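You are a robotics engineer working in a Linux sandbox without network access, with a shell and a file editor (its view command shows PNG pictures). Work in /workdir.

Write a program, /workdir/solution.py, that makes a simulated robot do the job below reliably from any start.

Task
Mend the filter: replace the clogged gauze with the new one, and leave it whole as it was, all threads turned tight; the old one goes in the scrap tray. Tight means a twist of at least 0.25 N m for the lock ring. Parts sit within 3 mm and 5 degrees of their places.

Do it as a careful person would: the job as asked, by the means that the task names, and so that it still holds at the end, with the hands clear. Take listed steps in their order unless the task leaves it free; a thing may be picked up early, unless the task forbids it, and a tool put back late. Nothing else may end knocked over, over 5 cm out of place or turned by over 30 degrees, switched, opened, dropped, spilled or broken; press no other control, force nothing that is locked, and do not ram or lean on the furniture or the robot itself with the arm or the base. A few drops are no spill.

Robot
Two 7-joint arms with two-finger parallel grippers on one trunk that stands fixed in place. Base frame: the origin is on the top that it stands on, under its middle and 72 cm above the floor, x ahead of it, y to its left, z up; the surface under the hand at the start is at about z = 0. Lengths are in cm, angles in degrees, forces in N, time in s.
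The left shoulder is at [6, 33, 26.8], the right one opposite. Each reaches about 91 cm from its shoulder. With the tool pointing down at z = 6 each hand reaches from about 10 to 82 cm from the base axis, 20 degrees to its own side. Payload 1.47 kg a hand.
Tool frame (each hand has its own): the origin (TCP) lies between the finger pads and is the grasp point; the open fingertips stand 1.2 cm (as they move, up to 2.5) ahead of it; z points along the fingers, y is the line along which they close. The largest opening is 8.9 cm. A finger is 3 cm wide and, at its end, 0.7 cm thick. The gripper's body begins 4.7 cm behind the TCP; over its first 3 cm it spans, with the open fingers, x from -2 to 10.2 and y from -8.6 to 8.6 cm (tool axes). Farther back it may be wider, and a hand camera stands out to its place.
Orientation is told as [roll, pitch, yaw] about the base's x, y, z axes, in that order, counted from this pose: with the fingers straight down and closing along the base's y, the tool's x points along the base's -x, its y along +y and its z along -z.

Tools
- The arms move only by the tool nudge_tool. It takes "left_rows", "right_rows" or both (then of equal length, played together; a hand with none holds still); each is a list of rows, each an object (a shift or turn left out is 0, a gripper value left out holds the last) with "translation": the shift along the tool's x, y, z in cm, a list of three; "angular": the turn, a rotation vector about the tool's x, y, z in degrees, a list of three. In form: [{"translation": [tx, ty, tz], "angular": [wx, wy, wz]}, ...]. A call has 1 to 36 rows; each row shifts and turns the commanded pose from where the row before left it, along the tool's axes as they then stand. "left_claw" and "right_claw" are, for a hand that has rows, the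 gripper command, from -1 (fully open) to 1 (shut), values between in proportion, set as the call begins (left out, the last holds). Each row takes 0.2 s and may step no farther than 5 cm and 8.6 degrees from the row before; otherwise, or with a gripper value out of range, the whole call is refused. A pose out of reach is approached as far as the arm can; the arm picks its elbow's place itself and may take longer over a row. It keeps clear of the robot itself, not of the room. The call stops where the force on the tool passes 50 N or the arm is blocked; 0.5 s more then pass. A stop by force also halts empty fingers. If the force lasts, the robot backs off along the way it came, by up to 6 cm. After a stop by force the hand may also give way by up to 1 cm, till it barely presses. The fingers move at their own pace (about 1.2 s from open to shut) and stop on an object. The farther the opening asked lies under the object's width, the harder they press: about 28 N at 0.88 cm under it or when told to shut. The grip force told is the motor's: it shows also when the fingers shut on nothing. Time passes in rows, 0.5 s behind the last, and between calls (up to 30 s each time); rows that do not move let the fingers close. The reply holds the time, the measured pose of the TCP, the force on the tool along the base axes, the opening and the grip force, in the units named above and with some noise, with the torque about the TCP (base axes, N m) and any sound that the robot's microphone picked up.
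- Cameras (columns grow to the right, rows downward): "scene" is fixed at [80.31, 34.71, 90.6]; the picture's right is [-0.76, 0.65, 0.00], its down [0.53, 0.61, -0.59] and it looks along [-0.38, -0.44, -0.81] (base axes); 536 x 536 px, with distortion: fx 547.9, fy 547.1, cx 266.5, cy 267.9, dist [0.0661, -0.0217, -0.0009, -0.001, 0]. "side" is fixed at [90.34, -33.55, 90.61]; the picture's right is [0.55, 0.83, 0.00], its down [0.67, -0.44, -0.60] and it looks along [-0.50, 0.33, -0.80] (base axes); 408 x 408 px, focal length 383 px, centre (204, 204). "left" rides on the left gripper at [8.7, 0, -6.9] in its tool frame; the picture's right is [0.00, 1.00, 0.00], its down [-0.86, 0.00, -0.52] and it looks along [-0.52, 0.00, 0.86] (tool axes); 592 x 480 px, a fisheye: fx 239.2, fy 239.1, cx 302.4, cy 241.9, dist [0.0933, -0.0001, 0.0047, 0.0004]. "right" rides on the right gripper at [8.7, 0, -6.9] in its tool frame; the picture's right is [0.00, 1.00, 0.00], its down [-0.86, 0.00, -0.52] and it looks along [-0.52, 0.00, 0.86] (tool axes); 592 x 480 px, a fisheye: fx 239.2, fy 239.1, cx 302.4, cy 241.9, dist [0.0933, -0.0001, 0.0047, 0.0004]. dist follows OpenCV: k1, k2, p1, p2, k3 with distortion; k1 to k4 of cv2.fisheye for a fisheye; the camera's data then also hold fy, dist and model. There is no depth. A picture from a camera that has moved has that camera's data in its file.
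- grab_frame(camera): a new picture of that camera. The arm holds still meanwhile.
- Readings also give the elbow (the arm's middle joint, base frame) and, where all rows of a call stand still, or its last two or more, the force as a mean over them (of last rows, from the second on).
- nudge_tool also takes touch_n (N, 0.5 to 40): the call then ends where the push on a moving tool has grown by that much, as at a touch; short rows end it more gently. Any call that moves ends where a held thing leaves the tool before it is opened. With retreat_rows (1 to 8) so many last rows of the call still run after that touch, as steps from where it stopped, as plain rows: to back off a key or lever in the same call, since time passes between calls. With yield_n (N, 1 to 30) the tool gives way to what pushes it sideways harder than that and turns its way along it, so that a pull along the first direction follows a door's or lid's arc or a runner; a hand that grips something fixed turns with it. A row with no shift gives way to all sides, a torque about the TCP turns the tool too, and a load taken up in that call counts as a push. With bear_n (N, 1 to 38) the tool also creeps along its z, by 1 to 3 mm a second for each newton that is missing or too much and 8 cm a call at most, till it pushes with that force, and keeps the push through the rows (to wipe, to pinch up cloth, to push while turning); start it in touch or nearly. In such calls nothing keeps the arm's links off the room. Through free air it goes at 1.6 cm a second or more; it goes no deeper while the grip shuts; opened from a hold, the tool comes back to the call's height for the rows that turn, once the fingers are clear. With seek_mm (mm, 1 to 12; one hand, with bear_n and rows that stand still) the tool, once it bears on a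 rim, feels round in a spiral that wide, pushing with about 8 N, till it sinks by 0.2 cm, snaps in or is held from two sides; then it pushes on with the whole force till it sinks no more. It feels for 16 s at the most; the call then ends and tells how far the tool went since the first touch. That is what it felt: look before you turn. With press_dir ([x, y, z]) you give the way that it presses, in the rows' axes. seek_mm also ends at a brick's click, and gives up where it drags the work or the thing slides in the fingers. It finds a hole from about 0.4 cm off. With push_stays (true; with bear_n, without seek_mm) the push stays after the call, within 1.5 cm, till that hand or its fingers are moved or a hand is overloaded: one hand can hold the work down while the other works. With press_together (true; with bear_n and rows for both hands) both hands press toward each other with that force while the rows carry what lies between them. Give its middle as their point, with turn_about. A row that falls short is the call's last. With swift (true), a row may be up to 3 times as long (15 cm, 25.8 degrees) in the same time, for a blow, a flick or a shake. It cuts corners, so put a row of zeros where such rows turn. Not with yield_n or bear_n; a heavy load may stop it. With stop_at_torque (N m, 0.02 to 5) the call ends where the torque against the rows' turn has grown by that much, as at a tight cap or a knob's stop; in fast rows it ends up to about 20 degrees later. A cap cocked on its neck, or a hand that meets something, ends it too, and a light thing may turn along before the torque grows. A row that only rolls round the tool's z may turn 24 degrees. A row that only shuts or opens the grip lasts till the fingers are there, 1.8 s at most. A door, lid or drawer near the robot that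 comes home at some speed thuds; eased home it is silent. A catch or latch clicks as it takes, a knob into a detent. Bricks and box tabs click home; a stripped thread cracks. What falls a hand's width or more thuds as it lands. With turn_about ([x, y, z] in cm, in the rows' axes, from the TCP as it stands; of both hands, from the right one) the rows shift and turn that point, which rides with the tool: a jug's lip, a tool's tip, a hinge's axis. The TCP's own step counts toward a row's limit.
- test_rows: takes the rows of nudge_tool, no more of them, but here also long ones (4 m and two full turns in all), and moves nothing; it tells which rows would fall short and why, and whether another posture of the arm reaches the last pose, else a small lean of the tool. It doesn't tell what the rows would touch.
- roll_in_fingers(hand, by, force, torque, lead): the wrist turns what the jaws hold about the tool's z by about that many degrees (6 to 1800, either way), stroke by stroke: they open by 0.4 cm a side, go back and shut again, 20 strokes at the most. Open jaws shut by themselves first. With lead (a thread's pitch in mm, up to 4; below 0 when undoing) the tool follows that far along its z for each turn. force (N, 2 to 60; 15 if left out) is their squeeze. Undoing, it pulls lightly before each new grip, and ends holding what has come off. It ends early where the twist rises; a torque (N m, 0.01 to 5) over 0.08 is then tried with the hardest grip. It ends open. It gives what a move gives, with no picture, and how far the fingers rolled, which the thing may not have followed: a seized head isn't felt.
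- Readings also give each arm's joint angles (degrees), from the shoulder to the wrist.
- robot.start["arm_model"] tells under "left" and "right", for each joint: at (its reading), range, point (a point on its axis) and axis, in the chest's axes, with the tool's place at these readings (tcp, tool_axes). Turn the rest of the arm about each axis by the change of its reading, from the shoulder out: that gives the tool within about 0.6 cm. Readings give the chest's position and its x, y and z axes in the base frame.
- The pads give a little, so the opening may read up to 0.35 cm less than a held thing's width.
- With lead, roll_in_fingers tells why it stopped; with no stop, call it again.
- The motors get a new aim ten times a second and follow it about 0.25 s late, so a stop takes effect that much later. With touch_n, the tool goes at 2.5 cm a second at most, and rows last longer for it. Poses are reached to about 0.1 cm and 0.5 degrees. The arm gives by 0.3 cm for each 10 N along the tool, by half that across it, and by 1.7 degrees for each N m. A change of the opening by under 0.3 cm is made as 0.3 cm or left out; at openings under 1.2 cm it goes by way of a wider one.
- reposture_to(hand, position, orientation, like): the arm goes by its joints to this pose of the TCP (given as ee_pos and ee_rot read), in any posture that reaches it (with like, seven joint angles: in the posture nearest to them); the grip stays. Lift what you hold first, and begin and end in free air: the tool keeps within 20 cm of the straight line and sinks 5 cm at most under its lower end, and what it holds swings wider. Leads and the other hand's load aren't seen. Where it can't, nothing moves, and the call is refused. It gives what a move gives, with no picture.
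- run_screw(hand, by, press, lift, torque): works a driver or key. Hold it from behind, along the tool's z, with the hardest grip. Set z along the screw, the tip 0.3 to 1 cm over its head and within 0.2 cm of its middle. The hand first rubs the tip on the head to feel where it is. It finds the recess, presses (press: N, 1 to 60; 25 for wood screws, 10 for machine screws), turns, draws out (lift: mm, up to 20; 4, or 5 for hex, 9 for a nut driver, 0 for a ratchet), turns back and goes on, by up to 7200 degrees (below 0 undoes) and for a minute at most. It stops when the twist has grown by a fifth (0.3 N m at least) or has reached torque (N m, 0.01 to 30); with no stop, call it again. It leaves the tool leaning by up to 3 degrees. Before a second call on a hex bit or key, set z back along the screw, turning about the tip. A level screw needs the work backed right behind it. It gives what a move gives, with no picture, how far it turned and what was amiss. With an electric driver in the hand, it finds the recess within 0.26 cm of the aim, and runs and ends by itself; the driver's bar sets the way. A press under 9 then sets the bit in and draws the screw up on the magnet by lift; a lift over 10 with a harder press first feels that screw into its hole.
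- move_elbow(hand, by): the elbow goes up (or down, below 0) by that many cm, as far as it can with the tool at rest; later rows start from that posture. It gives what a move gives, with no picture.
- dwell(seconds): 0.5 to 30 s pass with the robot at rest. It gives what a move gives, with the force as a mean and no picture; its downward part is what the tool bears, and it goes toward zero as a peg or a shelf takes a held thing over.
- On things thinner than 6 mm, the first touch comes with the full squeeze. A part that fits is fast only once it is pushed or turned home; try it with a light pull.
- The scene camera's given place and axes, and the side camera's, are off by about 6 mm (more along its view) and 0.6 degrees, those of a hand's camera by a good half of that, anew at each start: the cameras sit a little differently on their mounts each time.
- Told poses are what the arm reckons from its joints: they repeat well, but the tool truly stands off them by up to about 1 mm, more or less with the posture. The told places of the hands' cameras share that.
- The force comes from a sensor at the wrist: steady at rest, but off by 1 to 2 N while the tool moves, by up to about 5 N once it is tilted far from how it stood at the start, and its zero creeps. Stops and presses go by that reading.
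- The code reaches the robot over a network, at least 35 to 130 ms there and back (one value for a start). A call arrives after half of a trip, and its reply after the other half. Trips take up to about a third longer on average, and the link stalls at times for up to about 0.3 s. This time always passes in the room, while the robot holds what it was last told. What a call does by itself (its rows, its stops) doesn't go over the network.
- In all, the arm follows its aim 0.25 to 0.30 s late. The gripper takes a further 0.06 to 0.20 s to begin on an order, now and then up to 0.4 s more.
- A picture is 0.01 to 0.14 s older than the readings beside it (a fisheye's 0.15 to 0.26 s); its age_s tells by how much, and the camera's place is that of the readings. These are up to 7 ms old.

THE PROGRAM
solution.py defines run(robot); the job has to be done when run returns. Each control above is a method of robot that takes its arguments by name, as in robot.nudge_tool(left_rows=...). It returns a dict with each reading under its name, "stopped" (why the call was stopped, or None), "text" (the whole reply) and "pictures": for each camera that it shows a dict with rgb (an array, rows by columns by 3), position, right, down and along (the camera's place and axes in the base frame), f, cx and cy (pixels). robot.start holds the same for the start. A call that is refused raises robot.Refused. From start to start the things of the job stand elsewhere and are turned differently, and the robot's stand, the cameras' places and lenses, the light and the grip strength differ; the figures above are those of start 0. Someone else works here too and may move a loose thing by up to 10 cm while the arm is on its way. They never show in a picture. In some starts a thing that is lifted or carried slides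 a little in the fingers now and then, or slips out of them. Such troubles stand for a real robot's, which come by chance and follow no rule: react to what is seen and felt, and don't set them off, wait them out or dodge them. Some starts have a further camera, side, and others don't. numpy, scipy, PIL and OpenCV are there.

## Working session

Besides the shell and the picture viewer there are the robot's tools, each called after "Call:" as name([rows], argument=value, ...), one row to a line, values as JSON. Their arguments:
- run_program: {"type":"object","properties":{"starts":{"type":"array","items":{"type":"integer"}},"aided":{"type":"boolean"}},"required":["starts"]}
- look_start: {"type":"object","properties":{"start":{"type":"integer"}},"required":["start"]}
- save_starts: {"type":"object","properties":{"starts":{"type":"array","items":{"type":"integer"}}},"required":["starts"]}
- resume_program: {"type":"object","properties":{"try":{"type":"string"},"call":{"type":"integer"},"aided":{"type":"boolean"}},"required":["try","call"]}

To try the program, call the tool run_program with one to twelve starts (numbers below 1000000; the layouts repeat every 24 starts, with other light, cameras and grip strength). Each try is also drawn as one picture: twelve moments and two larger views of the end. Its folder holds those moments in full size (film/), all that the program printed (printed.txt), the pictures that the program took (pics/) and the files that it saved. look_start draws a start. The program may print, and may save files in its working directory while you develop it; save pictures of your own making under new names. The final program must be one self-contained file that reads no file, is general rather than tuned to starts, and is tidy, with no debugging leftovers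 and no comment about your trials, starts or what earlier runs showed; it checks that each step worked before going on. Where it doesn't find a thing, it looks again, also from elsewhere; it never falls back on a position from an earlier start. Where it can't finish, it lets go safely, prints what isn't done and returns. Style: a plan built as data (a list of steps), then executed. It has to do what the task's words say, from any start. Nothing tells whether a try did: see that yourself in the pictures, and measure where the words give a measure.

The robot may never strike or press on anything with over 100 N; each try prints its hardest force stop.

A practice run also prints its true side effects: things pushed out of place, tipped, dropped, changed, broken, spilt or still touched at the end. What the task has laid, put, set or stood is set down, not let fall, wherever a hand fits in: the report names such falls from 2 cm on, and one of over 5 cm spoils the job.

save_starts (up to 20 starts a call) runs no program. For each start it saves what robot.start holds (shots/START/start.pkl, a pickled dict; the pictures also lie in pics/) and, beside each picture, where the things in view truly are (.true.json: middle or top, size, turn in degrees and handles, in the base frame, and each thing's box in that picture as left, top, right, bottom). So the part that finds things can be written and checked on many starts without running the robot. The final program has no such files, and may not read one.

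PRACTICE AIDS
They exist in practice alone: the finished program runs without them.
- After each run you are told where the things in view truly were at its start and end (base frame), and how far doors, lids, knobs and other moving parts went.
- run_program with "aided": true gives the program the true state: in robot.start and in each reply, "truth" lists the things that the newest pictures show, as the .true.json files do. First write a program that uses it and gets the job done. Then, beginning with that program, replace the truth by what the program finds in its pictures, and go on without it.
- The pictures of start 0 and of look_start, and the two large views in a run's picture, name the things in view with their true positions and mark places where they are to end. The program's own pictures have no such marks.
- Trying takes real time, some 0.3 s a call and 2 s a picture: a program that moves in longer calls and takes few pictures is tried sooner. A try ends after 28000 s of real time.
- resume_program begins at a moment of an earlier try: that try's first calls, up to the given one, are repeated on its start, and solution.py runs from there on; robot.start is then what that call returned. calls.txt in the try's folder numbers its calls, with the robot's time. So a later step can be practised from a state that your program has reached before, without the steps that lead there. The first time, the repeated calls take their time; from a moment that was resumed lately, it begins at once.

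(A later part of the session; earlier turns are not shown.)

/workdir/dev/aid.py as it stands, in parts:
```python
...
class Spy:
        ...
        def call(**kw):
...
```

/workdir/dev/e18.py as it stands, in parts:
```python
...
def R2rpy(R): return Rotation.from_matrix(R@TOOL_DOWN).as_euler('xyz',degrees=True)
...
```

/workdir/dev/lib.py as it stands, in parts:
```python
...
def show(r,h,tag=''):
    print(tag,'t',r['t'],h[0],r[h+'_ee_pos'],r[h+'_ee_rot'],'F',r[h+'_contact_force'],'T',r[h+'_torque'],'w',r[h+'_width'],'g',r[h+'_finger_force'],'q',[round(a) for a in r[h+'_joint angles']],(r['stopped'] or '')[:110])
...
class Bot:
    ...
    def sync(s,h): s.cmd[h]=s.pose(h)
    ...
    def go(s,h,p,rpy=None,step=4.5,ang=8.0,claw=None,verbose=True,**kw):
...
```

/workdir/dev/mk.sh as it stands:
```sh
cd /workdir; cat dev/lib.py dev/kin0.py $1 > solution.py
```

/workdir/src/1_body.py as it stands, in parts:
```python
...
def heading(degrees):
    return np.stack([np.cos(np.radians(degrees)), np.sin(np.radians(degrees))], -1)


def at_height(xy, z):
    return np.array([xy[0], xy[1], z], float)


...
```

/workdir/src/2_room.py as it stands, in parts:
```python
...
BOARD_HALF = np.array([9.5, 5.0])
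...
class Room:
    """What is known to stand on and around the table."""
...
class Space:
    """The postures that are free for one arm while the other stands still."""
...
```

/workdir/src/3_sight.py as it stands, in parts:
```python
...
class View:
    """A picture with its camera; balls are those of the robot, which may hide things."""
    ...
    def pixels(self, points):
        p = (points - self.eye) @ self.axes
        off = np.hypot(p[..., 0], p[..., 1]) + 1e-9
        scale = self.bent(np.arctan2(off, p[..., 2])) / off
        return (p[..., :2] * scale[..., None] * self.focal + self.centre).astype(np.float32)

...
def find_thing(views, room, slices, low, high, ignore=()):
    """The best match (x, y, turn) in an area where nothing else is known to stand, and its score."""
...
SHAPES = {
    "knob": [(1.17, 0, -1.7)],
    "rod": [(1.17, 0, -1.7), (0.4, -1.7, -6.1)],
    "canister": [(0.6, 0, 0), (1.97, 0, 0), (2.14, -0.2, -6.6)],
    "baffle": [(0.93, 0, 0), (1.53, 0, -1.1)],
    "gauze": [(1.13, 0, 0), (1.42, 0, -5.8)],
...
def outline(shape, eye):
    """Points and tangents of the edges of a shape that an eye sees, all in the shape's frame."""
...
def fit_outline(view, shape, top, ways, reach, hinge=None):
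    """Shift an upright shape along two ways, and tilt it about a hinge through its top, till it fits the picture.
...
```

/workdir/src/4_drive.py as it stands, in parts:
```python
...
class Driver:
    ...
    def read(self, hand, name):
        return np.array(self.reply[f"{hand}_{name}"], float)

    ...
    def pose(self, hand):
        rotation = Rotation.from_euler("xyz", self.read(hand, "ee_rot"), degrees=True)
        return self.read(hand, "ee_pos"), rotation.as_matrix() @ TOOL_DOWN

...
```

Call:
resume_program(try="runs/024_start1", call=222, aided=true)

```text
start 1: the program ran to its end; ended at 434 s after 55 calls; force stops 0; side effects: none; picture: runs/025_start1/film.png
truly, at the start (base frame, cm): gauze middle [1.8, 22.9, 2.9], turned 109.0 degrees; filter canister middle [9.0, -15.0, 11.3], turned -90.0 degrees; magnet rod middle [9.0, -15.0, 13.9], turned -90.0 degrees; lock ring middle [9.0, -15.0, 7.3], turned -90.0 degrees; scrap top [15.5, -47.1, 0.4], turned -90.0 degrees; leaflet middle [35.1, -24.2, 13.3], turned -83.0 degrees; scrap tray middle [15.5, -47.1, 1.3], turned -90.0 degrees
truly, at the end (base frame, cm): gauze middle [1.8, 22.9, 2.9], turned 109.0 degrees; flow baffle middle [9.0, -14.9, 13.0], turned -100.0 degrees; filter canister middle [-3.0, -18.9, 3.9], turned -150.0 degrees; magnet rod middle [12.8, 8.9, 3.6], turned -105.0 degrees; lock ring middle [-3.0, -18.9, 1.2], turned -6.0 degrees; clogged gauze middle [9.0, -14.9, 9.9], turned -96.0 degrees; scrap top [15.5, -47.1, 0.4], turned -90.0 degrees; magnet stand middle [12.9, 8.9, 1.5], turned -90.0 degrees; leaflet middle [35.1, -24.2, 13.3], turned -83.0 degrees; scrap tray middle [15.5, -47.1, 1.3], turned -90.0 degrees
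2, 45] 
go t 397.7 l [9.06, -14.88, 16.52] [-0.1, 0.4, 135.3] F [0.9, 0.3, 0.3] T [-0.05, 0.14, 0.0] w 3.11 g 16.2 q [61, 6, 26, 121, -4, 53, 45] 
    up [('flow baffle', [9.1, -14.8, 13.8], [12.9, 14.8], 1), ('clogged gauze', [9.0, -15.0, 9.9], [7.0, 12.8], 0)]
claw t 401.8 l [9.07, -14.94, 15.66] [-0.1, 0.4, 135.3] F [1.3, 0.5, 0.0] T [-0.1, 0.19, 0.01] w 5.25 g 0.3 q [61, 7, 26, 121, -4, 52, 45] 
== dz -0.2 w 2.7 dx 0
exact0 t 403.7 l [9.04, -14.91, 15.3] [-0.1, 0.4, 135.3] F [1.1, -0.1, 0.2] T [0.0, 0.17, 0.01] w 5.25 g 0.1 q [61, 8, 26, 122, -5, 51, 45] 
claw t 405.3 l [9.05, -14.91, 15.3] [-0.1, 0.4, 135.3] F [1.1, 0.0, 0.5] T [0.01, 0.16, 0.01] w 3.11 g 18.1 q [61, 8, 26, 122, -5, 51, 45] 
go t 407.7 l [9.05, -14.88, 16.15] [-0.1, 0.4, 135.3] F [1.5, 0.1, 0.3] T [-0.02, 0.23, 0.01] w 3.11 g 18.3 q [61, 7, 26, 121, -4, 53, 45] 
    up [('flow baffle', [9.1, -14.8, 13.9], [13.0, 14.8], 1), ('clogged gauze', [9.0, -14.9, 9.9], [7.0, 12.8], 0)]
claw t 411.5 l [9.07, -14.91, 15.29] [-0.1, 0.3, 135.3] F [1.2, 0.4, 0.7] T [-0.07, 0.18, 0.0] w 5.37 g 0.0 q [61, 8, 26, 122, -5, 51, 45] 
== dz 0 w 2.7 dx 0.1
exact0 t 413.4 l [8.98, -14.96, 15.49] [-0.1, 0.3, 135.3] F [0.9, 0.1, 0.4] T [-0.04, 0.14, 0.0] w 5.37 g 0.1 q [61, 8, 26, 121, -5, 52, 45] 
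claw t 415.6 l [8.98, -14.96, 15.49] [-0.1, 0.3, 135.3] F [1.1, 0.0, 0.4] T [-0.02, 0.17, 0.0] w 3.11 g 16.8 q [61, 8, 26, 121, -5, 52, 45] 
go t 418.1 l [8.94, -14.95, 16.4] [-0.1, 0.4, 135.3] F [1.2, 0.6, 0.3] T [-0.09, 0.19, 0.0] w 3.11 g 16.0 q [61, 7, 26, 121, -4, 53, 45] 
    up [('flow baffle', [8.9, -14.9, 13.9], [13.0, 14.8], 0), ('clogged gauze', [9.0, -14.9, 9.9], [7.0, 12.8], 0)]
claw t 422.2 l [8.93, -14.95, 15.55] [-0.1, 0.3, 135.3] F [1.0, 0.9, 0.4] T [-0.14, 0.15, 0.01] w 5.37 g 0.0 q [61, 8, 26, 121, -5, 52, 45] 
== dz 0 w 2.7 dx -0.1
exact1 t 425.3 l [9.09, -14.86, 15.53] [-0.1, 0.3, 135.3] F [1.1, 0.1, 0.5] T [-0.03, 0.17, 0.0] w 5.37 g 0.0 q [61, 7, 26, 122, -4, 52, 45] 
claw t 427.2 l [9.08, -14.85, 15.53] [-0.1, 0.3, 135.3] F [1.1, 0.2, 0.6] T [-0.05, 0.17, 0.0] w 3.07 g 16.7 q [61, 7, 26, 122, -4, 52, 45] 
go t 429.9 l [9.1, -14.81, 16.44] [-0.1, 0.4, 135.3] F [1.1, 0.0, 0.2] T [-0.01, 0.18, 0.0] w 3.07 g 16.2 q [61, 6, 26, 121, -4, 53, 45] 
    up [('flow baffle', [9.1, -14.8, 13.9], [13.0, 14.9], 1), ('clogged gauze', [9.0, -14.9, 9.9], [7.0, 12.8], 0)]
claw t 433.9 l [9.08, -14.83, 15.53] [-0.1, 0.3, 135.3] F [1.2, 0.3, 0.2] T [-0.06, 0.18, 0.0] w 5.37 g 0.0 q [61, 7, 26, 122, -5, 52, 45]
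```

```bash
cd /workdir && head -24 runs/025_start1/printed.txt | cut -c1-200
```

```text
start t 356.4 l [9.04, -14.91, 15.51] [0.3, 0.3, 135.3] F [1.0, 0.5, 0.3] T [-0.09, 0.15, 0.0] w 5.37 g 0.1 q [61, 7, 26, 122, -4, 51, 45] 
== dz 0 w 2.7 dx 0
exact0 t 358.2 l [9.04, -14.91, 15.51] [0.3, 0.3, 135.3] F [1.0, 0.6, 0.1] T [-0.1, 0.15, 0.0] w 5.37 g 0.0 q [61, 7, 26, 122, -4, 51, 45] 
claw t 360.4 l [9.03, -14.93, 15.52] [-0.2, 0.4, 135.3] F [0.9, 0.6, 0.6] T [-0.1, 0.13, 0.0] w 3.15 g 15.9 q [62, 8, 26, 121, -5, 52, 45] 
go t 362.8 l [9.09, -14.97, 16.38] [-0.2, 0.4, 135.3] F [0.6, 0.5, -0.2] T [-0.07, 0.1, 0.0] w 3.15 g 16.4 q [61, 7, 26, 121, -4, 53, 45] 
    up [('flow baffle', [9.1, -15.0, 13.9], [13.0, 14.8], 0), ('clogged gauze', [9.1, -15.0, 10.8], [7.9, 13.7], 0)]
claw t 366.9 l [9.02, -14.92, 15.52] [-0.1, 0.4, 135.3] F [0.9, 0.4, 0.6] T [-0.07, 0.14, 0.0] w 5.29 g 0.1 q [61, 7, 26, 122, -4, 52, 45] 
== dz 0.3 w 2.7 dx 0
exact2 t 371.1 l [9.04, -14.93, 15.81] [-0.1, 0.4, 135.3] F [1.5, 0.5, 0.0] T [-0.09, 0.21, 0.0] w 5.29 g 0.1 q [61, 7, 26, 121, -4, 52, 45] 
claw t 373.3 l [9.04, -14.93, 15.82] [-0.1, 0.4, 135.3] F [1.4, 0.4, 0.3] T [-0.07, 0.2, 0.01] w 3.15 g 16.0 q [61, 7, 26, 121, -4, 52, 45] 
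go t 375.7 l [9.03, -14.9, 16.74] [-0.1, 0.4, 135.3] F [1.0, 0.6, -0.1] T [-0.1, 0.17, 0.0] w 3.15 g 16.8 q [61, 6, 26, 121, -4, 54, 45] 
    up [('flow baffle', [9.0, -14.9, 13.9], [13.0, 14.8], 0), ('clogged gauze', [9.0, -14.9, 10.8], [7.9, 13.7], 0)]
claw t 379.1 l [9.07, -14.94, 16.4] [-0.1, 0.3, 135.3] F [0.8, 0.5, 0.6] T [-0.09, 0.12, 0.0] w 5.29 g 0.1 q [61, 7, 26, 121, -4, 53, 45] 
== dz 0 w 2.95 dx 0
exact0 t 380.9 l [9.01, -14.88, 15.52] [-0.1, 0.3, 135.3] F [1.2, 0.5, 0.3] T [-0.08, 0.18, 0.0] w 5.29 g 0.2 q [61, 7, 26, 122, -4, 52, 45] 
claw t 382.3 l [9.01, -14.88, 15.52] [-0.1, 0.3, 135.3] F [1.3, 0.5, 0.6] T [-0.08, 0.19, 0.0] w 3.15 g 17.8 q [61, 7, 26, 122, -4, 52, 45] 
go t 384.7 l [9.01, -14.87, 16.39] [-0.1, 0.4, 135.3] F [1.1, 0.4, -0.3] T [-0.1, 0.08, -0.01] w 3.15 g 17.9 q [61, 6, 26, 121, -4, 53, 45] 
    up [('flow baffle', [9.1, -14.9, 13.9], [13.0, 14.8], 0), ('clogged gauze', [9.0, -14.9, 10.4], [7.5, 13.3], 1)]
claw t 387.5 l [8.99, -14.92, 16.35] [-0.1, 0.4, 135.3] F [0.7, 0.4, 0.3] T [-0.07, 0.11, 0.0] w 5.29 g 0.1 q [61, 7, 26, 121, -4, 53, 45] 
== dz 0.15 w 2.7 dx 0
exact2 t 393.0 l [9.07, -14.9, 15.7] [-0.1, 0.4, 135.3] F [1.1, 0.5, 0.5] T [-0.08, 0.17, 0.0] w 5.29 g 0.1 q [61, 7, 26, 121, -4, 52, 45] 
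claw t 395.3 l [9.07, -14.9, 15.7] [-0.1, 0.4, 135.3] F [1.0, 0.2, 0.6] T [-0.05, 0.17, 0.0] w 3.11 g 16.3 q [61, 7, 26, 121, -4, 52, 45] 
go t 397.7 l [9.06, -14.88, 16.52] [-0.1, 0.4, 135.3] F [0.9, 0.3, 0.3] T [-0.05, 0.14, 0.0] w 3.11 g 16.2 q [61, 6, 26, 121, -4, 53, 45] 
    up [('flow baffle', [9.1, -14.8, 13.8], [12.9, 14.8], 1), ('clogged gauze', [9.0, -15.0, 9.9], [7.0, 12.8], 0)]
```

```bash
cd /workdir && cat > dev/e20.py <<'E'
def zs(b,h,tag):
    T=b.r.grab_frame(camera=h)['truth']
    if isinstance(T,dict): T=T.get('things',T)
    print('   ',tag,[(t['name'][:7],t['centre'],t['yaw'],t['tilt']) for t in T if t['name'] in ('clogged gauze','flow baffle')])
def run(robot):
    b=Bot(robot); h='left' if robot.start['left_width']<4 else 'right'; p,R=b.pose(h); show(b.last,h,'start'); zs(b,h,'start')
    b.go(h,p+[0,0,0.9],step=0.1,verbose=False); zs(b,h,'up')
    b.r.dwell(seconds=10); zs(b,h,'10 s')
    for a in (0.1,0.2,0.3):
        for k in (0,1):
            for sg in (1,-1):
                b.go(h,p+[0,0,0.9]+sg*a*R[:,k],step=0.2,verbose=False); show(b.last,h); zs(b,h,'%s %s'%(k,sg*a))
E
sh dev/mk.sh dev/e20.py
```

```text
(no output)
```

Call:
resume_program(try="runs/024_start1", call=223, aided=true)

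```text
start 1: the program ran to its end; ended at 385 s after 29 calls; force stops 0; side effects: sf baffle is still touched; picture: runs/026_start1/film.png
truly, at the start (base frame, cm): gauze middle [1.8, 22.9, 2.9], turned 109.0 degrees; filter canister middle [9.0, -15.0, 11.3], turned -90.0 degrees; magnet rod middle [9.0, -15.0, 13.9], turned -90.0 degrees; lock ring middle [9.0, -15.0, 7.3], turned -90.0 degrees; scrap top [15.5, -47.1, 0.4], turned -90.0 degrees; leaflet middle [35.1, -24.2, 13.3], turned -83.0 degrees; scrap tray middle [15.5, -47.1, 1.3], turned -90.0 degrees
truly, at the end (base frame, cm): gauze middle [1.8, 22.9, 2.9], turned 109.0 degrees; flow baffle middle [9.2, -14.8, 13.9], turned -90.0 degrees; filter canister middle [-3.0, -18.9, 3.9], turned -150.0 degrees; magnet rod middle [12.8, 8.9, 3.6], turned -105.0 degrees; lock ring middle [-3.0, -18.9, 1.2], turned -6.0 degrees; clogged gauze middle [9.1, -14.9, 10.7], turned -91.0 degrees; scrap top [15.5, -47.1, 0.4], turned -90.0 degrees; leaflet middle [35.1, -24.2, 13.3], turned -83.0 degrees; magnet stand middle [12.9, 8.9, 1.5], turned -90.0 degrees; scrap tray middle [15.5, -47.1, 1.3], turned -90.0 degrees
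.15 g 16.3 q [61, 6, 26, 121, -4, 53, 45] 
    0 -0.1 [('flow ba', [9.1, -14.9, 13.9], -90.0, 0), ('clogged', [9.0, -14.9, 10.8], -90.0, 1)]
 t 374.4 l [8.96, -15.01, 16.38] [-0.3, 0.3, 135.3] F [0.9, 0.7, 0.7] T [-0.01, 0.18, 0.01] w 3.15 g 15.4 q [62, 7, 26, 120, -4, 53, 45] 
    1 0.1 [('flow ba', [9.0, -15.0, 13.9], -90.0, 0), ('clogged', [9.0, -15.0, 10.7], -90.0, 2)]
 t 375.3 l [9.07, -14.88, 16.44] [-0.1, 0.3, 135.3] F [0.1, 0.3, 0.3] T [-0.03, 0.21, 0.01] w 3.15 g 15.9 q [61, 7, 26, 121, -4, 53, 45] 
    1 -0.1 [('flow ba', [9.1, -14.9, 13.9], -90.0, 0), ('clogged', [9.1, -14.9, 10.8], -90.0, 0)]
 t 376.4 l [9.16, -15.07, 16.4] [-0.3, 0.3, 135.4] F [1.5, 1.8, 0.7] T [-0.04, 0.14, 0.01] w 3.15 g 15.8 q [61, 7, 26, 120, -4, 53, 45] 
    0 0.2 [('flow ba', [9.2, -15.0, 13.9], -90.0, 2), ('clogged', [9.1, -15.0, 10.8], -90.0, 2)]
 t 377.5 l [8.92, -14.83, 16.41] [-0.2, 0.6, 135.3] F [1.6, -0.1, 0.1] T [-0.15, 0.13, -0.01] w 3.15 g 15.8 q [62, 6, 26, 121, -4, 53, 45] 
    0 -0.2 [('flow ba', [9.0, -14.8, 13.9], -90.0, 1), ('clogged', [9.0, -14.9, 10.8], -91.0, 2)]
 t 378.7 l [8.86, -15.11, 16.36] [-0.2, 0.3, 135.3] F [0.2, 0.6, -0.4] T [-0.09, 0.16, 0.01] w 3.15 g 16.5 q [62, 7, 26, 120, -4, 53, 45] 
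    1 0.2 [('flow ba', [8.9, -15.1, 13.8], -90.0, 1), ('clogged', [9.0, -15.0, 10.7], -91.0, 3)]
 t 379.8 l [9.15, -14.82, 16.38] [0.0, 0.3, 135.3] F [-0.3, -0.2, -0.1] T [-0.09, 0.3, 0.01] w 3.15 g 16.3 q [61, 6, 26, 121, -4, 53, 44] 
    1 -0.2 [('flow ba', [9.2, -14.8, 13.9], -90.0, 0), ('clogged', [9.1, -14.9, 10.8], -90.0, 1)]
 t 380.9 l [9.26, -15.09, 16.38] [-0.2, 0.2, 135.4] F [1.1, 2.5, 1.4] T [0.07, 0.15, 0.03] w 3.15 g 15.9 q [61, 7, 26, 120, -4, 53, 45] 
    0 0.3 [('flow ba', [9.3, -15.1, 13.9], -90.0, 2), ('clogged', [9.1, -15.1, 10.7], -90.0, 2)]
 t 382.1 l [8.85, -14.81, 16.38] [0.0, 0.5, 135.3] F [2.1, -1.2, -0.4] T [-0.17, 0.13, -0.02] w 3.15 g 16.3 q [61, 6, 26, 121, -4, 53, 45] 
    0 -0.3 [('flow ba', [8.9, -14.8, 13.9], -90.0, 1), ('clogged', [8.9, -14.9, 10.7], -90.0, 2)]
 t 383.4 l [8.81, -15.11, 16.37] [-0.2, 0.2, 135.3] F [1.4, 3.0, 1.7] T [-0.02, 0.14, -0.02] w 3.15 g 16.3 q [62, 7, 26, 120, -4, 54, 45] 
    1 0.3 [('flow ba', [8.8, -15.1, 13.9], -90.0, 1), ('clogged', [8.9, -15.1, 10.7], -91.0, 2)]
 t 384.7 l [9.22, -14.76, 16.41] [0.2, 0.4, 135.4] F [0.0, -1.0, 0.5] T [-0.19, 0.2, 0.03] w 3.15 g 16.6 q [61, 6, 26, 121, -4, 53, 44] 
    1 -0.3 [('flow ba', [9.2, -14.8, 13.9], -90.0, 1), ('clogged', [9.1, -14.9, 10.7], -91.0, 4)]
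```

Call:
resume_program(try="runs/024_start14", call=195, aided=true)

```text
start 14: the program ran to its end; ended at 330 s after 29 calls; force stops 0; side effects: sf baffle is still touched; picture: runs/027_start14/film.png
truly, at the start (base frame, cm): gauze middle [21.9, -28.6, 2.9], turned -142.0 degrees; filter canister middle [11.0, 15.0, 11.3], turned 90.0 degrees; magnet rod middle [11.0, 15.0, 13.9], turned 90.0 degrees; lock ring middle [11.0, 15.0, 7.3], turned 90.0 degrees; scrap top [9.1, 50.0, 0.4], turned 60.0 degrees
truly, at the end (base frame, cm): gauze middle [21.9, -28.6, 2.9], turned -142.0 degrees; flow baffle middle [11.3, 14.8, 14.0], turned 91.0 degrees; filter canister middle [-4.0, 16.1, 3.9], turned 120.0 degrees; magnet rod middle [7.1, -8.9, 3.6], turned 0.0 degrees; lock ring middle [-4.0, 16.0, 1.2], turned 128.0 degrees; clogged gauze middle [11.2, 14.9, 10.9], turned 90.0 degrees; scrap top [9.1, 50.0, 0.4], turned 60.0 degrees; magnet stand middle [7.1, -8.9, 1.5], turned 90.0 degrees; leaflet middle [-23.5, 25.8, 13.3], turned 74.0 degrees; scrap tray middle [9.1, 50.0, 1.3], turned 60.0 degrees
q [31, 10, 54, 121, -10, 54, -148] 
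    0 -0.1 [('flow ba', [11.1, 14.9, 13.9], 90.0, 0), ('clogged', [11.1, 14.9, 10.8], 90.0, 1)]
 t 319.8 r [10.99, 14.86, 16.37] [0.1, -0.1, 60.0] F [0.0, 0.1, -0.4] T [-0.09, 0.05, 0.01] w 3.12 g 15.9 q [32, 10, 54, 120, -10, 54, -148] 
    1 0.1 [('flow ba', [11.0, 15.0, 13.9], 90.0, 0), ('clogged', [11.0, 15.0, 10.7], 90.0, 2)]
 t 320.8 r [11.08, 14.73, 16.37] [0.2, -0.2, 60.0] F [0.1, 0.9, -0.5] T [-0.08, 0.05, 0.01] w 3.12 g 15.8 q [31, 10, 54, 121, -10, 54, -149] 
    1 -0.1 [('flow ba', [11.1, 14.8, 13.9], 90.0, 0), ('clogged', [11.1, 14.9, 10.8], 90.0, 0)]
 t 321.9 r [10.98, 14.61, 16.38] [0.0, -0.3, 60.0] F [1.5, 1.0, -0.1] T [-0.05, -0.02, 0.02] w 3.12 g 16.2 q [31, 10, 55, 121, -10, 53, -149] 
    0 0.2 [('flow ba', [11.0, 14.7, 13.9], 90.0, 2), ('clogged', [11.0, 14.9, 10.8], 90.0, 2)]
 t 322.9 r [11.11, 14.9, 16.34] [0.1, 0.0, 60.0] F [-0.2, -0.7, 0.0] T [-0.12, 0.03, -0.01] w 3.12 g 16.4 q [32, 11, 54, 120, -11, 54, -148] 
    0 -0.2 [('flow ba', [11.2, 15.0, 13.9], 91.0, 1), ('clogged', [11.1, 15.0, 10.8], 90.0, 1)]
 t 324.0 r [10.85, 14.86, 16.35] [0.1, -0.3, 60.0] F [0.5, 0.5, -0.4] T [-0.03, 0.01, 0.01] w 3.12 g 16.0 q [32, 10, 54, 120, -11, 54, -148] 
    1 0.2 [('flow ba', [10.9, 15.0, 13.9], 91.0, 0), ('clogged', [10.9, 15.0, 10.7], 90.0, 2)]
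 t 325.0 r [11.12, 14.73, 16.32] [0.2, -0.2, 60.0] F [-0.4, 0.8, -0.8] T [0.02, 0.07, 0.0] w 3.12 g 16.1 q [31, 10, 55, 121, -10, 53, -149] 
    1 -0.2 [('flow ba', [11.2, 14.8, 13.9], 91.0, 0), ('clogged', [11.1, 14.9, 10.8], 90.0, 1)]
 t 326.1 r [10.92, 14.5, 16.43] [0.0, -0.3, 60.0] F [1.2, 0.8, 1.2] T [0.0, -0.05, 0.02] w 3.12 g 16.4 q [31, 9, 55, 121, -10, 53, -149] 
    0 0.3 [('flow ba', [11.0, 14.6, 14.0], 91.0, 2), ('clogged', [11.0, 14.8, 10.8], 90.0, 2)]
 t 327.3 r [11.15, 15.05, 16.35] [0.2, -0.1, 60.0] F [-0.2, 0.1, -0.6] T [-0.09, 0.06, 0.01] w 3.12 g 15.3 q [32, 11, 54, 120, -11, 54, -148] 
    0 -0.3 [('flow ba', [11.2, 15.1, 13.9], 91.0, 0), ('clogged', [11.1, 15.1, 10.8], 93.0, 1)]
 t 328.6 r [10.77, 14.98, 16.41] [0.1, -0.2, 60.0] F [0.1, 0.5, 0.5] T [-0.08, 0.01, 0.0] w 3.12 g 16.1 q [32, 11, 55, 120, -11, 54, -148] 
    1 0.3 [('flow ba', [10.8, 15.1, 13.9], 91.0, 0), ('clogged', [10.9, 15.0, 10.7], 90.0, 4)]
 t 329.9 r [11.22, 14.71, 16.45] [0.3, -0.2, 60.0] F [-1.0, 1.1, 0.7] T [0.0, 0.06, 0.01] w 3.12 g 16.0 q [31, 10, 55, 121, -10, 54, -149] 
    1 -0.3 [('flow ba', [11.3, 14.8, 14.0], 91.0, 0), ('clogged', [11.2, 14.9, 10.9], 90.0, 2)]
```

```bash
cd /workdir && cat > dev/e21.py <<'E'
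def zs(b,h,tag):
    T=b.r.grab_frame(camera=h)['truth']
    if isinstance(T,dict): T=T.get('things',T)
    print('   ',tag,[(t['name'][:7],t['centre'],t['yaw'],t['tilt']) for t in T if t['name'] in ('clogged gauze','flow baffle')])
def run(robot):
    b=Bot(robot); h='left' if robot.start['left_width']<4 else 'right'; p,R=b.pose(h); show(b.last,h,'start'); zs(b,h,'start')
    rpy=R2rpy(R)
    for k in range(1,9):
        b.go(h,p-[0,0,0.08],verbose=False)
        b.go(h,p-[0,0,0.08],rpy+[0,0,4*k],verbose=False); zs(b,h,'twisted %d'%(4*k))
        b.go(h,p+[0,0,0.6],step=0.1,verbose=False); zs(b,h,'   up')
        b.go(h,p,step=0.1,verbose=False)
E
sh dev/mk.sh dev/e21.py
```

```text
(no output)
```

Call:
resume_program(try="runs/024_start1", call=223, aided=true)

```text
start 1: the program ran to its end; ended at 405 s after 49 calls; force stops 0; side effects: sf baffle is still touched; picture: runs/028_start1/film.png
truly, at the start (base frame, cm): gauze middle [1.8, 22.9, 2.9], turned 109.0 degrees; filter canister middle [9.0, -15.0, 11.3], turned -90.0 degrees; magnet rod middle [9.0, -15.0, 13.9], turned -90.0 degrees; lock ring middle [9.0, -15.0, 7.3], turned -90.0 degrees; scrap top [15.5, -47.1, 0.4], turned -90.0 degrees; leaflet middle [35.1, -24.2, 13.3], turned -83.0 degrees; scrap tray middle [15.5, -47.1, 1.3], turned -90.0 degrees
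truly, at the end (base frame, cm): gauze middle [1.8, 22.9, 2.9], turned 109.0 degrees; flow baffle middle [9.1, -14.9, 13.0], turned -59.0 degrees; filter canister middle [-3.0, -18.9, 3.9], turned -150.0 degrees; magnet rod middle [12.8, 8.9, 3.6], turned -105.0 degrees; lock ring middle [-3.0, -18.9, 1.2], turned -6.0 degrees; clogged gauze middle [9.0, -14.9, 9.9], turned -72.0 degrees; scrap top [15.5, -47.1, 0.4], turned -90.0 degrees; leaflet middle [35.1, -24.2, 13.3], turned -83.0 degrees; magnet stand middle [12.9, 8.9, 1.5], turned -90.0 degrees; scrap tray middle [15.5, -47.1, 1.3], turned -90.0 degrees
start t 358.5 l [9.04, -14.93, 15.52] [-0.2, 0.4, 135.3] F [1.0, 0.2, 0.2] T [-0.05, 0.15, 0.01] w 3.15 g 15.9 q [62, 8, 26, 121, -5, 52, 45] 
    start [('flow ba', [9.1, -14.9, 13.0], -90.0, 0), ('clogged', [9.0, -15.0, 9.9], -90.0, 0)]
    twisted 4 [('flow ba', [9.1, -15.0, 13.0], -86.0, 0), ('clogged', [9.0, -15.0, 9.9], -87.0, 0)]
       up [('flow ba', [9.1, -14.9, 13.6], -86.0, 0), ('clogged', [9.0, -15.0, 10.5], -87.0, 0)]
    twisted 8 [('flow ba', [9.1, -15.0, 13.0], -82.0, 0), ('clogged', [9.0, -15.0, 9.9], -83.0, 0)]
       up [('flow ba', [9.1, -14.9, 13.6], -82.0, 0), ('clogged', [9.0, -15.0, 10.5], -82.0, 0)]
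    twisted 12 [('flow ba', [9.1, -14.9, 13.0], -78.0, 0), ('clogged', [9.0, -15.0, 9.9], -78.0, 0)]
       up [('flow ba', [9.0, -14.9, 13.6], -78.0, 0), ('clogged', [9.0, -15.0, 10.5], -79.0, 0)]
    twisted 16 [('flow ba', [9.0, -15.0, 13.0], -75.0, 0), ('clogged', [9.0, -15.0, 9.9], -76.0, 0)]
       up [('flow ba', [9.1, -14.9, 13.6], -74.0, 0), ('clogged', [9.0, -15.0, 9.9], -76.0, 0)]
    twisted 20 [('flow ba', [9.1, -14.9, 13.0], -70.0, 0), ('clogged', [9.0, -15.0, 9.9], -75.0, 0)]
       up [('flow ba', [9.1, -14.9, 13.6], -70.0, 0), ('clogged', [9.0, -15.0, 9.9], -75.0, 0)]
    twisted 24 [('flow ba', [9.1, -14.9, 13.0], -66.0, 0), ('clogged', [9.0, -15.0, 9.9], -74.0, 0)]
       up [('flow ba', [9.1, -14.9, 13.6], -66.0, 0), ('clogged', [9.0, -14.9, 9.9], -74.0, 0)]
    twisted 28 [('flow ba', [9.1, -14.9, 13.0], -62.0, 0), ('clogged', [9.0, -15.0, 9.9], -73.0, 0)]
       up [('flow ba', [9.1, -14.9, 13.6], -62.0, 0), ('clogged', [9.0, -15.0, 9.9], -73.0, 0)]
    twisted 32 [('flow ba', [9.1, -14.9, 13.0], -59.0, 0), ('clogged', [9.0, -15.0, 9.9], -72.0, 0)]
       up [('flow ba', [9.1, -14.9, 13.6], -59.0, 0), ('clogged', [9.0, -14.9, 9.9], -72.0, 0)]
```

Call:
resume_program(try="runs/024_start14", call=195, aided=true)

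```text
start 14: the program ran to its end; ended at 348 s after 49 calls; force stops 0; side effects: sf baffle is still touched; picture: runs/029_start14/film.png
truly, at the start (base frame, cm): gauze middle [21.9, -28.6, 2.9], turned -142.0 degrees; filter canister middle [11.0, 15.0, 11.3], turned 90.0 degrees; magnet rod middle [11.0, 15.0, 13.9], turned 90.0 degrees; lock ring middle [11.0, 15.0, 7.3], turned 90.0 degrees; scrap top [9.1, 50.0, 0.4], turned 60.0 degrees
truly, at the end (base frame, cm): gauze middle [21.9, -28.6, 2.9], turned -142.0 degrees; flow baffle middle [11.0, 14.9, 13.2], turned 122.0 degrees; filter canister middle [-4.0, 16.1, 3.9], turned 120.0 degrees; magnet rod middle [7.1, -8.9, 3.6], turned 0.0 degrees; lock ring middle [-4.0, 16.0, 1.2], turned 128.0 degrees; clogged gauze middle [11.0, 14.9, 9.9], turned 105.0 degrees; scrap top [9.1, 50.0, 0.4], turned 60.0 degrees; magnet stand middle [7.1, -8.9, 1.5], turned 90.0 degrees; leaflet middle [-23.5, 25.8, 13.3], turned 74.0 degrees; scrap tray middle [9.1, 50.0, 1.3], turned 60.0 degrees
start t 303.8 r [11.07, 14.81, 15.49] [0.1, -0.2, 60.0] F [0.0, 0.2, -0.3] T [-0.06, 0.0, 0.0] w 3.12 g 16.1 q [32, 11, 54, 121, -12, 52, -147] 
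    start [('flow ba', [11.1, 14.9, 13.0], 90.0, 0), ('clogged', [11.0, 15.0, 9.9], 90.0, 0)]
    twisted 4 [('flow ba', [11.1, 14.9, 13.0], 94.0, 0), ('clogged', [11.1, 15.0, 9.9], 94.0, 0)]
       up [('flow ba', [11.1, 14.8, 13.6], 94.0, 0), ('clogged', [11.0, 14.9, 10.5], 94.0, 0)]
    twisted 8 [('flow ba', [11.1, 14.8, 13.0], 98.0, 0), ('clogged', [11.0, 14.9, 9.9], 98.0, 0)]
       up [('flow ba', [11.0, 14.9, 13.6], 98.0, 0), ('clogged', [11.0, 14.9, 10.5], 98.0, 0)]
    twisted 12 [('flow ba', [11.1, 14.9, 13.0], 102.0, 0), ('clogged', [11.0, 15.0, 9.9], 101.0, 0)]
       up [('flow ba', [11.1, 14.9, 13.7], 102.0, 0), ('clogged', [11.0, 14.9, 10.6], 102.0, 0)]
    twisted 16 [('flow ba', [11.1, 14.9, 13.0], 106.0, 0), ('clogged', [11.0, 14.9, 9.9], 105.0, 0)]
       up [('flow ba', [11.0, 14.9, 13.7], 106.0, 0), ('clogged', [11.0, 14.9, 10.6], 105.0, 1)]
    twisted 20 [('flow ba', [11.1, 14.9, 13.0], 110.0, 0), ('clogged', [11.0, 14.9, 9.9], 105.0, 0)]
       up [('flow ba', [11.0, 14.9, 13.7], 110.0, 0), ('clogged', [11.0, 14.9, 9.9], 105.0, 0)]
    twisted 24 [('flow ba', [11.0, 14.9, 13.1], 114.0, 0), ('clogged', [11.0, 14.9, 9.9], 105.0, 0)]
       up [('flow ba', [11.0, 14.9, 13.7], 114.0, 0), ('clogged', [11.0, 14.9, 9.9], 105.0, 0)]
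    twisted 28 [('flow ba', [11.0, 14.9, 13.1], 118.0, 0), ('clogged', [11.0, 14.9, 9.9], 105.0, 0)]
       up [('flow ba', [11.0, 14.9, 13.8], 118.0, 0), ('clogged', [11.0, 14.9, 9.9], 105.0, 0)]
    twisted 32 [('flow ba', [11.0, 14.9, 13.1], 122.0, 0), ('clogged', [11.0, 14.9, 9.9], 105.0, 0)]
       up [('flow ba', [11.0, 14.9, 13.8], 122.0, 0), ('clogged', [11.0, 14.9, 9.9], 105.0, 0)]
```

```bash
cd /workdir && cat > dev/e22.py <<'E'
def run(robot):
    b=Bot(robot); h='right'; p,R=b.pose(h); show(b.last,h,'start')
    b.go(h,p-[0,0,1.6],step=0.5,touch_n=3); print(b.last['text'][-300:]); b.call('dwell',seconds=0.5); show(b.last,h)
    b.go(h,p+[0,0,3],verbose=False)
    for tn in (2,3,4):
      for step in (0.15,0.5):
        out=[]
        for k in range(6):
            for z in (1,3):
                b.last=b.r.dwell(seconds=0.5); b.sync(h); z0=b.pose(h)[0][2]
                b.go(h,p+[0,0,z],step=step,touch_n=tn,verbose=False)
                if b.last['stopped']: out.append((z,round(b.pose(h)[0][2]-z0,2)))
        print(tn,step,out)
E
sh dev/mk.sh dev/e22.py
```

```text
(no output)
```

Call:
resume_program(try="runs/024_start11", call=286, aided=true)

```text
start 11: the program ran to its end; ended at 683 s after 147 calls; force stops 0; side effects: none; picture: runs/030_start11/film.png
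truly, at the start (base frame, cm): gauze middle [37.0, -37.7, 2.9], turned 18.0 degrees; filter canister middle [41.0, -5.0, 11.3], turned 90.0 degrees; magnet rod middle [41.0, -5.0, 13.9], turned 90.0 degrees; lock ring middle [41.0, -5.0, 7.3], turned 90.0 degrees; scrap top [47.5, 28.9, 0.4], turned 92.0 degrees; magnet stand middle [37.0, -29.0, 1.5], turned 90.0 degrees; leaflet middle [23.8, 26.8, 13.3], turned 94.0 degrees; scrap tray middle [47.5, 28.9, 1.3], turned 92.0 degrees
truly, at the end (base frame, cm): gauze middle [41.0, -5.0, 9.9], turned 79.0 degrees; flow baffle middle [43.0, -18.0, 0.9], turned 60.0 degrees; filter canister middle [46.1, 9.0, 3.9], turned 105.0 degrees; magnet rod middle [36.8, -29.0, 3.6], turned 75.0 degrees; lock ring middle [46.0, 9.1, 1.2], turned 131.0 degrees; clogged gauze middle [48.0, 28.0, 3.3], turned 135.0 degrees; scrap top [47.5, 28.9, 0.4], turned 92.0 degrees; magnet stand middle [36.9, -29.0, 1.5], turned 90.0 degrees; scrap tray middle [47.5, 28.9, 1.3], turned 92.0 degrees; leaflet middle [23.8, 26.8, 13.3], turned 94.0 degrees
start t 425.9 r [43.23, -18.07, 5.02] [0.0, 0.0, 165.0] F [-0.4, 0.0, 0.5] T [0.03, -0.07, 0.01] w 5.41 g 0.1 q [6, 7, 16, 143, -4, 30, 40] 
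go t 427.5 r [43.27, -18.04, 3.74] [-0.1, 0.0, 165.0] F [-0.2, -0.3, 1.7] T [0.05, -0.04, 0.01] w 5.41 g 0.1 q [6, 9, 15, 143, -5, 28, 40] stopped in row 4 (right hand): the force on the tool changed by as much as was asked; the commanded pose now l
about the tool's z of: [140.0, -260.0]
chest position: [0.0, -0.01, 26.81]
chest axes: [[1.0, 0.0, 0.0], [0.0, 1.0, 0.0], [0.0, 0.0, 1.0]]
stopped in row 4 (right hand): the force on the tool changed by as much as was asked; the commanded pose now lies on the row's line, as far along as the tool got
    []
 t 428.6 r [43.27, -18.04, 3.74] [-0.1, 0.0, 165.0] F [-0.6, -0.4, 1.4] T [0.07, -0.09, 0.01] w 5.41 g 0.0 q [6, 9, 15, 143, -5, 28, 40] 
2 0.15 []
2 0.5 []
3 0.15 []
3 0.5 []
4 0.15 []
4 0.5 []
```

```bash
cd /workdir && cat > dev/common.py <<'E'
import sys,pickle,time,glob,os,json
import numpy as np, cv2
exec(''.join(open('/workdir/src/'+f).read() for f in ('1_body.py','2_room.py','3_sight.py')))
np.set_printoptions(precision=2,suppress=True,linewidth=200)
def sheet(ims,c,out='view/a.png'):
    ims=list(ims)
    while len(ims)%c: ims.append(np.zeros_like(ims[0]))
    cv2.imwrite(out,np.vstack([np.hstack(ims[i:i+c]) for i in range(0,len(ims),c)]))
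def shots(r): return pickle.load(open(r+'/shots.pkl','rb'))
E
cat > dev/t4.py <<'E'
exec(open('dev/common.py').read())
rooms=pickle.load(open('dev/rooms.pkl','rb'))
for r in sorted(glob.glob('runs/02[34]_start*')):
    S=shots(r); st=int(r.split('start')[1])
    A=[s for s in S if s['kind']=='any']; M=[s for s in S if s['kind']=='measure']
    room=Room(); room.table=np.array([[-60,-90],[90,90.]])
    c=M[0]['true'][:2]
    for tag,sel in (('survey',A[:4]),('close',A[4:9])):
        V=[View(s['pic'],s['balls'],np.zeros(6)) for s in sel]
        out=[]
        for col in ('other','wood'):
            out.append(find_thing(V,room,[(col,1.2,BOARD_HALF-0.3,0)],c-2,c+2.1))
            out.append(find_thing(V,room,[(col,1.2,BOARD_HALF-0.3,0)],c-16,c+16.1))
        print(st,tag,c,*['%.2f %s'%(a,b-np.r_[c,0]) for a,b in out])
E
python3 dev/t4.py; cat > dev/t5.py <<'E'
exec(open('dev/common.py').read())
import collections
good=collections.defaultdict(list); bad=collections.defaultdict(list)
rng=np.random.default_rng(0)
for r in sorted(glob.glob('runs/02[34]_start*')):
    for s in shots(r):
        if s['kind']!='measure': continue
        v=View(s['pic'],s['balls'],np.zeros(6) if s['mount'] is None else s['mount'])
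        top,ax,sc=fit_outline(v,SHAPES[s['feature']],at_height(s['xy'],s['top']),np.eye(3)[:2],3.0)
        (good if np.linalg.norm(top[:2]-s['true'][:2])<1 else bad)[s['feature']].append(sc)
        if rng.random()<0.35:
          for f in SHAPES:
            if f=='rod': continue
            off=7*heading(rng.uniform(0,360)) if f==s['feature'] else 0
            bad[f].append(fit_outline(v,SHAPES[f],at_height(s['xy']+off,s['top']),np.eye(3)[:2],3.0)[2])
for f in good: print(f,'true',np.percentile(good[f],(0,10,50,100)),'false',np.percentile(bad[f],(50,75,90,100)))
E
python3 dev/t5.py
```

```text
0 survey [ 41. -15.] 0.05 [ 2.  2. 90.] 0.52 [-1. -2. 90.] 0.14 [ 2.  2. 90.] 0.58 [-1. -1. 90.]
0 close [ 41. -15.] 0.00 [-2. -2.  0.] 0.66 [ 0.  1. 90.] 0.09 [-2. -2.  0.] 0.42 [-1.  0. 90.]
1 survey [  9. -15.] 0.00 [-2. -2.  0.] 0.51 [0. 6. 0.] 0.08 [-2.  1.  0.] 0.37 [ 2. -1. 90.]
1 close [  9. -15.] 0.00 [-2. -2.  0.] 0.49 [-1.  0. 90.] 0.02 [ 2. -2.  0.] 0.30 [ -2.   9. 140.]
11 survey [41. -5.] 0.00 [-2. -2.  0.] 0.68 [-16.  16.   0.] 0.10 [ 2. -2. 90.] 0.51 [-2.  0. 90.]
11 close [41. -5.] 0.00 [-2. -2.  0.] 0.81 [-16.  16.   0.] 0.06 [ 2. -2.  0.] 0.34 [-1.  3. 80.]
12 survey [16. 20.] 0.00 [-2. -2.  0.] 0.50 [ 1. -2. 80.] 0.15 [2. 0. 0.] 0.48 [ -1.  -2. 100.]
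12 close [16. 20.] 0.00 [-2. -2.  0.] 0.60 [ 0.  0. 90.] 0.09 [-2. -2. 90.] 0.34 [ 0.  0. 90.]
14 survey [11. 15.] 0.00 [-2. -2.  0.] 0.36 [ 2. -4. 40.] 0.17 [ 2. -2.  0.] 0.42 [-2.  0. 90.]
14 close [11. 15.] 0.05 [-2.  2.  0.] 0.63 [ 0. -1. 90.] 0.16 [-2. -2. 90.] 0.34 [-2. -1. 90.]
3 survey [ 21. -15.] 0.22 [ 2.  0. 90.] 0.47 [ 0.  1. 90.] 0.19 [2. 0. 0.] 0.43 [-2.  1. 90.]
3 close [ 21. -15.] 0.01 [1. 0. 0.] 0.64 [ 0.  0. 90.] 0.11 [ 2. -2.  0.] 0.39 [ 0.  0. 90.]
4 survey [21. 25.] 0.14 [ 0. -2. 90.] 0.63 [-1. -1. 90.] 0.16 [-2.  0.  0.] 0.50 [-1. -1. 90.]
4 close [21. 25.] 0.00 [-2. -2.  0.] 0.68 [ 0.  0. 90.] 0.10 [-2. -2. 90.] 0.39 [ 0.  0. 90.]
5 survey [  9. -15.] 0.00 [-2. -2.  0.] 0.52 [ -1.   7. 150.] 0.06 [-2. -2. 90.] 0.45 [ 1.  0. 90.]
5 close [  9. -15.] 0.00 [-2. -2.  0.] 0.50 [ 0.  1. 90.] 0.09 [-2.  2. 90.] 0.37 [ 1.  0. 90.]
7 survey [16. 10.] 0.05 [-2.  2. 40.] 0.52 [ 0.  1. 90.] 0.08 [2. 2. 0.] 0.43 [-1.  0. 90.]
7 close [16. 10.] 0.00 [-2. -2.  0.] 0.61 [ 0.  0. 90.] 0.10 [ 2. -2. 90.] 0.39 [ 0.  0. 90.]
knob true [0.32 0.35 0.39 0.48] false [0.18 0.28 0.39 0.49]
stand true [0.42 0.46 0.49 0.52] false [0.17 0.21 0.25 0.3 ]
canister true [0.35 0.39 0.43 0.49] false [0.17 0.19 0.21 0.25]
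baffle true [0.39 0.43 0.46 0.51] false [0.19 0.24 0.28 0.32]
gauze true [0.39 0.42 0.46 0.58] false [0.21 0.24 0.29 0.38]
cup true [0.37 0.38 0.41 0.45] false [0.3  0.35 0.43 0.53]
```

```bash
cd /workdir && cat > dev/t6.py <<'E'
exec(open('dev/common.py').read())
BITE={'magnet rod':(1.45,'rod'),'canister':(3.55,'canister'),'flow baffle':(0.8,'baffle'),'clogged gauze':(2.75,'gauze'),'new gauze':(2.75,'gauze')}
ims=[]
for r in sorted(glob.glob('runs/02[34]_start*')):
    S=shots(r); mounts={s['hand']:s['mount'] for s in S if s['kind']=='measure' and s['mount'] is not None}
    part=None
    for s in S:
        if s['kind']=='held': part=s['part']
        elif not(s['kind']=='measure' and s['held']): continue
        bite,shape=BITE[part]; p,R=s['pose']
        v=View(s['pic'],Space.MAST,mounts[s['hand']])
        nominal=p+R@(0,0,2.4-bite); t=time.time()
        top,ax,sc=fit_outline(v,SHAPES[shape],nominal,R.T[[0,2]],1.2,R[:,1])
        tilt=np.degrees(Rotation.from_matrix(ax).as_rotvec()@R[:,1])
        print(r[-8:],s['n'],s['kind'],part,'shift',R.T@(top-nominal),'tilt %.1f score %.2f %.1fs'%(tilt,sc,time.time()-t),'mount',mounts[s['hand']][:3])
        q,_=outline(SHAPES[shape],(v.eye-top)@ax)
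        im=cv2.resize(v.rgb[190:400,230:380,::-1],None,fx=2,fy=2,interpolation=cv2.INTER_CUBIC).clip(0,255); im=(255*(im/255)**0.7).astype(np.uint8)
        for k in (v.pixels(q@ax.T+top)-(230,190)+0.5)*2-0.5: cv2.circle(im,tuple(int(round(j)) for j in k),1,(0,255,0),-1)
        ims.append(im)
sheet(ims[:18],6)
E
python3 dev/t6.py
```

```text
3_start0 51 held magnet rod shift [-0.68 -0.    1.16] tilt 4.0 score 0.36 0.3s mount [0. 0. 0.]
3_start0 55 measure magnet rod shift [-0.68  0.    1.22] tilt 3.0 score 0.40 0.3s mount [0. 0. 0.]
3_start0 147 held canister shift [ 0.   -0.    0.32] tilt -1.0 score 0.35 0.4s mount [0. 0. 0.]
3_start0 177 held flow baffle shift [-0.84  0.    1.22] tilt -12.5 score 0.28 0.3s mount [0. 0. 0.]
3_start0 206 held clogged gauze shift [0.14 0.   0.22] tilt -0.5 score 0.48 0.3s mount [0. 0. 0.]
3_start0 233 held new gauze shift [0.08 0.   0.18] tilt -1.5 score 0.41 0.3s mount [0. 0. 0.]
3_start0 236 measure new gauze shift [ 0.18 -0.    0.1 ] tilt -1.0 score 0.41 0.3s mount [0. 0. 0.]
3_start0 267 held flow baffle shift [-0.54  0.    0.98] tilt -6.0 score 0.30 0.3s mount [0. 0. 0.]
3_start0 270 measure flow baffle shift [-0.42  0.    0.9 ] tilt -5.5 score 0.29 0.3s mount [0. 0. 0.]
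3_start0 300 held canister shift [-0.32  0.    0.48] tilt -2.0 score 0.29 0.4s mount [0. 0. 0.]
3_start0 407 held magnet rod shift [-0.88  0.    0.98] tilt 3.0 score 0.43 0.3s mount [0. 0. 0.]
3_start0 411 measure magnet rod shift [-0.76  0.    0.98] tilt 3.0 score 0.24 0.3s mount [0. 0. 0.]
4_start1 40 held magnet rod shift [-0.26 -0.   -0.02] tilt 2.5 score 0.35 0.3s mount [-0.21  0.4   0.02]
4_start1 44 measure magnet rod shift [-0.32 -0.   -0.08] tilt 3.5 score 0.32 0.3s mount [-0.21  0.4   0.02]
4_start1 190 held canister shift [-0.04 -0.   -0.18] tilt -2.0 score 0.33 0.4s mount [-0.09 -0.45  0.28]
4_start1 226 held flow baffle shift [-0.04  0.    0.02] tilt -3.5 score 0.32 0.3s mount [-0.09 -0.45  0.28]
_start11 47 held magnet rod shift [-0.68 -0.    0.34] tilt 3.0 score 0.35 0.3s mount [0.2  0.16 0.12]
_start11 51 measure magnet rod shift [-0.58 -0.    0.24] tilt 3.0 score 0.33 0.3s mount [0.2  0.16 0.12]
_start11 154 held canister shift [ 0.2  -0.   -0.26] tilt -0.5 score 0.34 0.4s mount [0.2  0.16 0.12]
_start11 190 held flow baffle shift [-0.46 -0.    0.08] tilt -2.5 score 0.22 0.3s mount [0.2  0.16 0.12]
_start11 217 held clogged gauze shift [ 0.32 -0.   -0.44] tilt -1.0 score 0.39 0.3s mount [0.2  0.16 0.12]
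_start11 261 held new gauze shift [-0.42  0.    0.2 ] tilt 3.5 score 0.32 0.3s mount [0.   0.14 0.01]
_start11 265 measure new gauze shift [ 0.38 -0.   -0.38] tilt -1.0 score 0.43 0.3s mount [0.   0.14 0.01]
_start12 41 held magnet rod shift [-0.86  0.    0.66] tilt 3.0 score 0.39 0.2s mount [0.2  0.02 0.27]
_start12 48 measure magnet rod shift [-0.78 -0.    0.58] tilt 3.5 score 0.31 0.3s mount [0.2  0.02 0.27]
_start14 57 held magnet rod shift [-0.98  0.    0.94] tilt 3.0 score 0.33 0.3s mount [-0.1  -0.08 -0.02]
_start14 61 measure magnet rod shift [-0.78  0.    0.68] tilt 2.0 score 0.26 0.3s mount [-0.1  -0.08 -0.02]
_start14 162 held canister shift [-0.9  -0.    0.78] tilt -4.5 score 0.22 0.4s mount [-0.1  -0.08 -0.02]
_start14 198 held flow baffle shift [-1.08 -0.    1.32] tilt 5.5 score 0.25 0.3s mount [-0.1  -0.08 -0.02]
4_start3 45 held magnet rod shift [ 0.04 -0.    0.4 ] tilt -17.5 score 0.43 0.2s mount [ 0.14  0.14 -0.45]
4_start4 48 held magnet rod shift [-0.64 -0.    0.54] tilt 2.5 score 0.36 0.3s mount [ 0.35  0.36 -0.69]
4_start4 54 measure magnet rod shift [-0.64  0.    0.44] tilt 3.5 score 0.35 0.3s mount [ 0.35  0.36 -0.69]
4_start4 169 held canister shift [ 0.24  0.   -0.28] tilt 0.0 score 0.24 0.4s mount [ 0.35  0.36 -0.69]
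4_start4 207 held flow baffle shift [-0.44  0.    0.46] tilt -4.0 score 0.29 0.3s mount [ 0.35  0.36 -0.69]
4_start7 47 held magnet rod shift [-0.42 -0.    0.3 ] tilt 3.0 score 0.43 0.3s mount [ 0.03  0.01 -0.56]
4_start7 51 measure magnet rod shift [-0.78  0.    0.6 ] tilt 3.0 score 0.40 0.3s mount [ 0.03  0.01 -0.56]
4_start7 148 held canister shift [-0.08 -0.   -0.04] tilt -0.5 score 0.30 0.4s mount [ 0.03  0.01 -0.56]
4_start7 177 held flow baffle shift [-0.86 -0.    0.7 ] tilt -5.0 score 0.26 0.3s mount [ 0.03  0.01 -0.56]
4_start7 206 held clogged gauze shift [ 0.06 -0.   -0.1 ] tilt 0.0 score 0.34 0.3s mount [ 0.03  0.01 -0.56]
```

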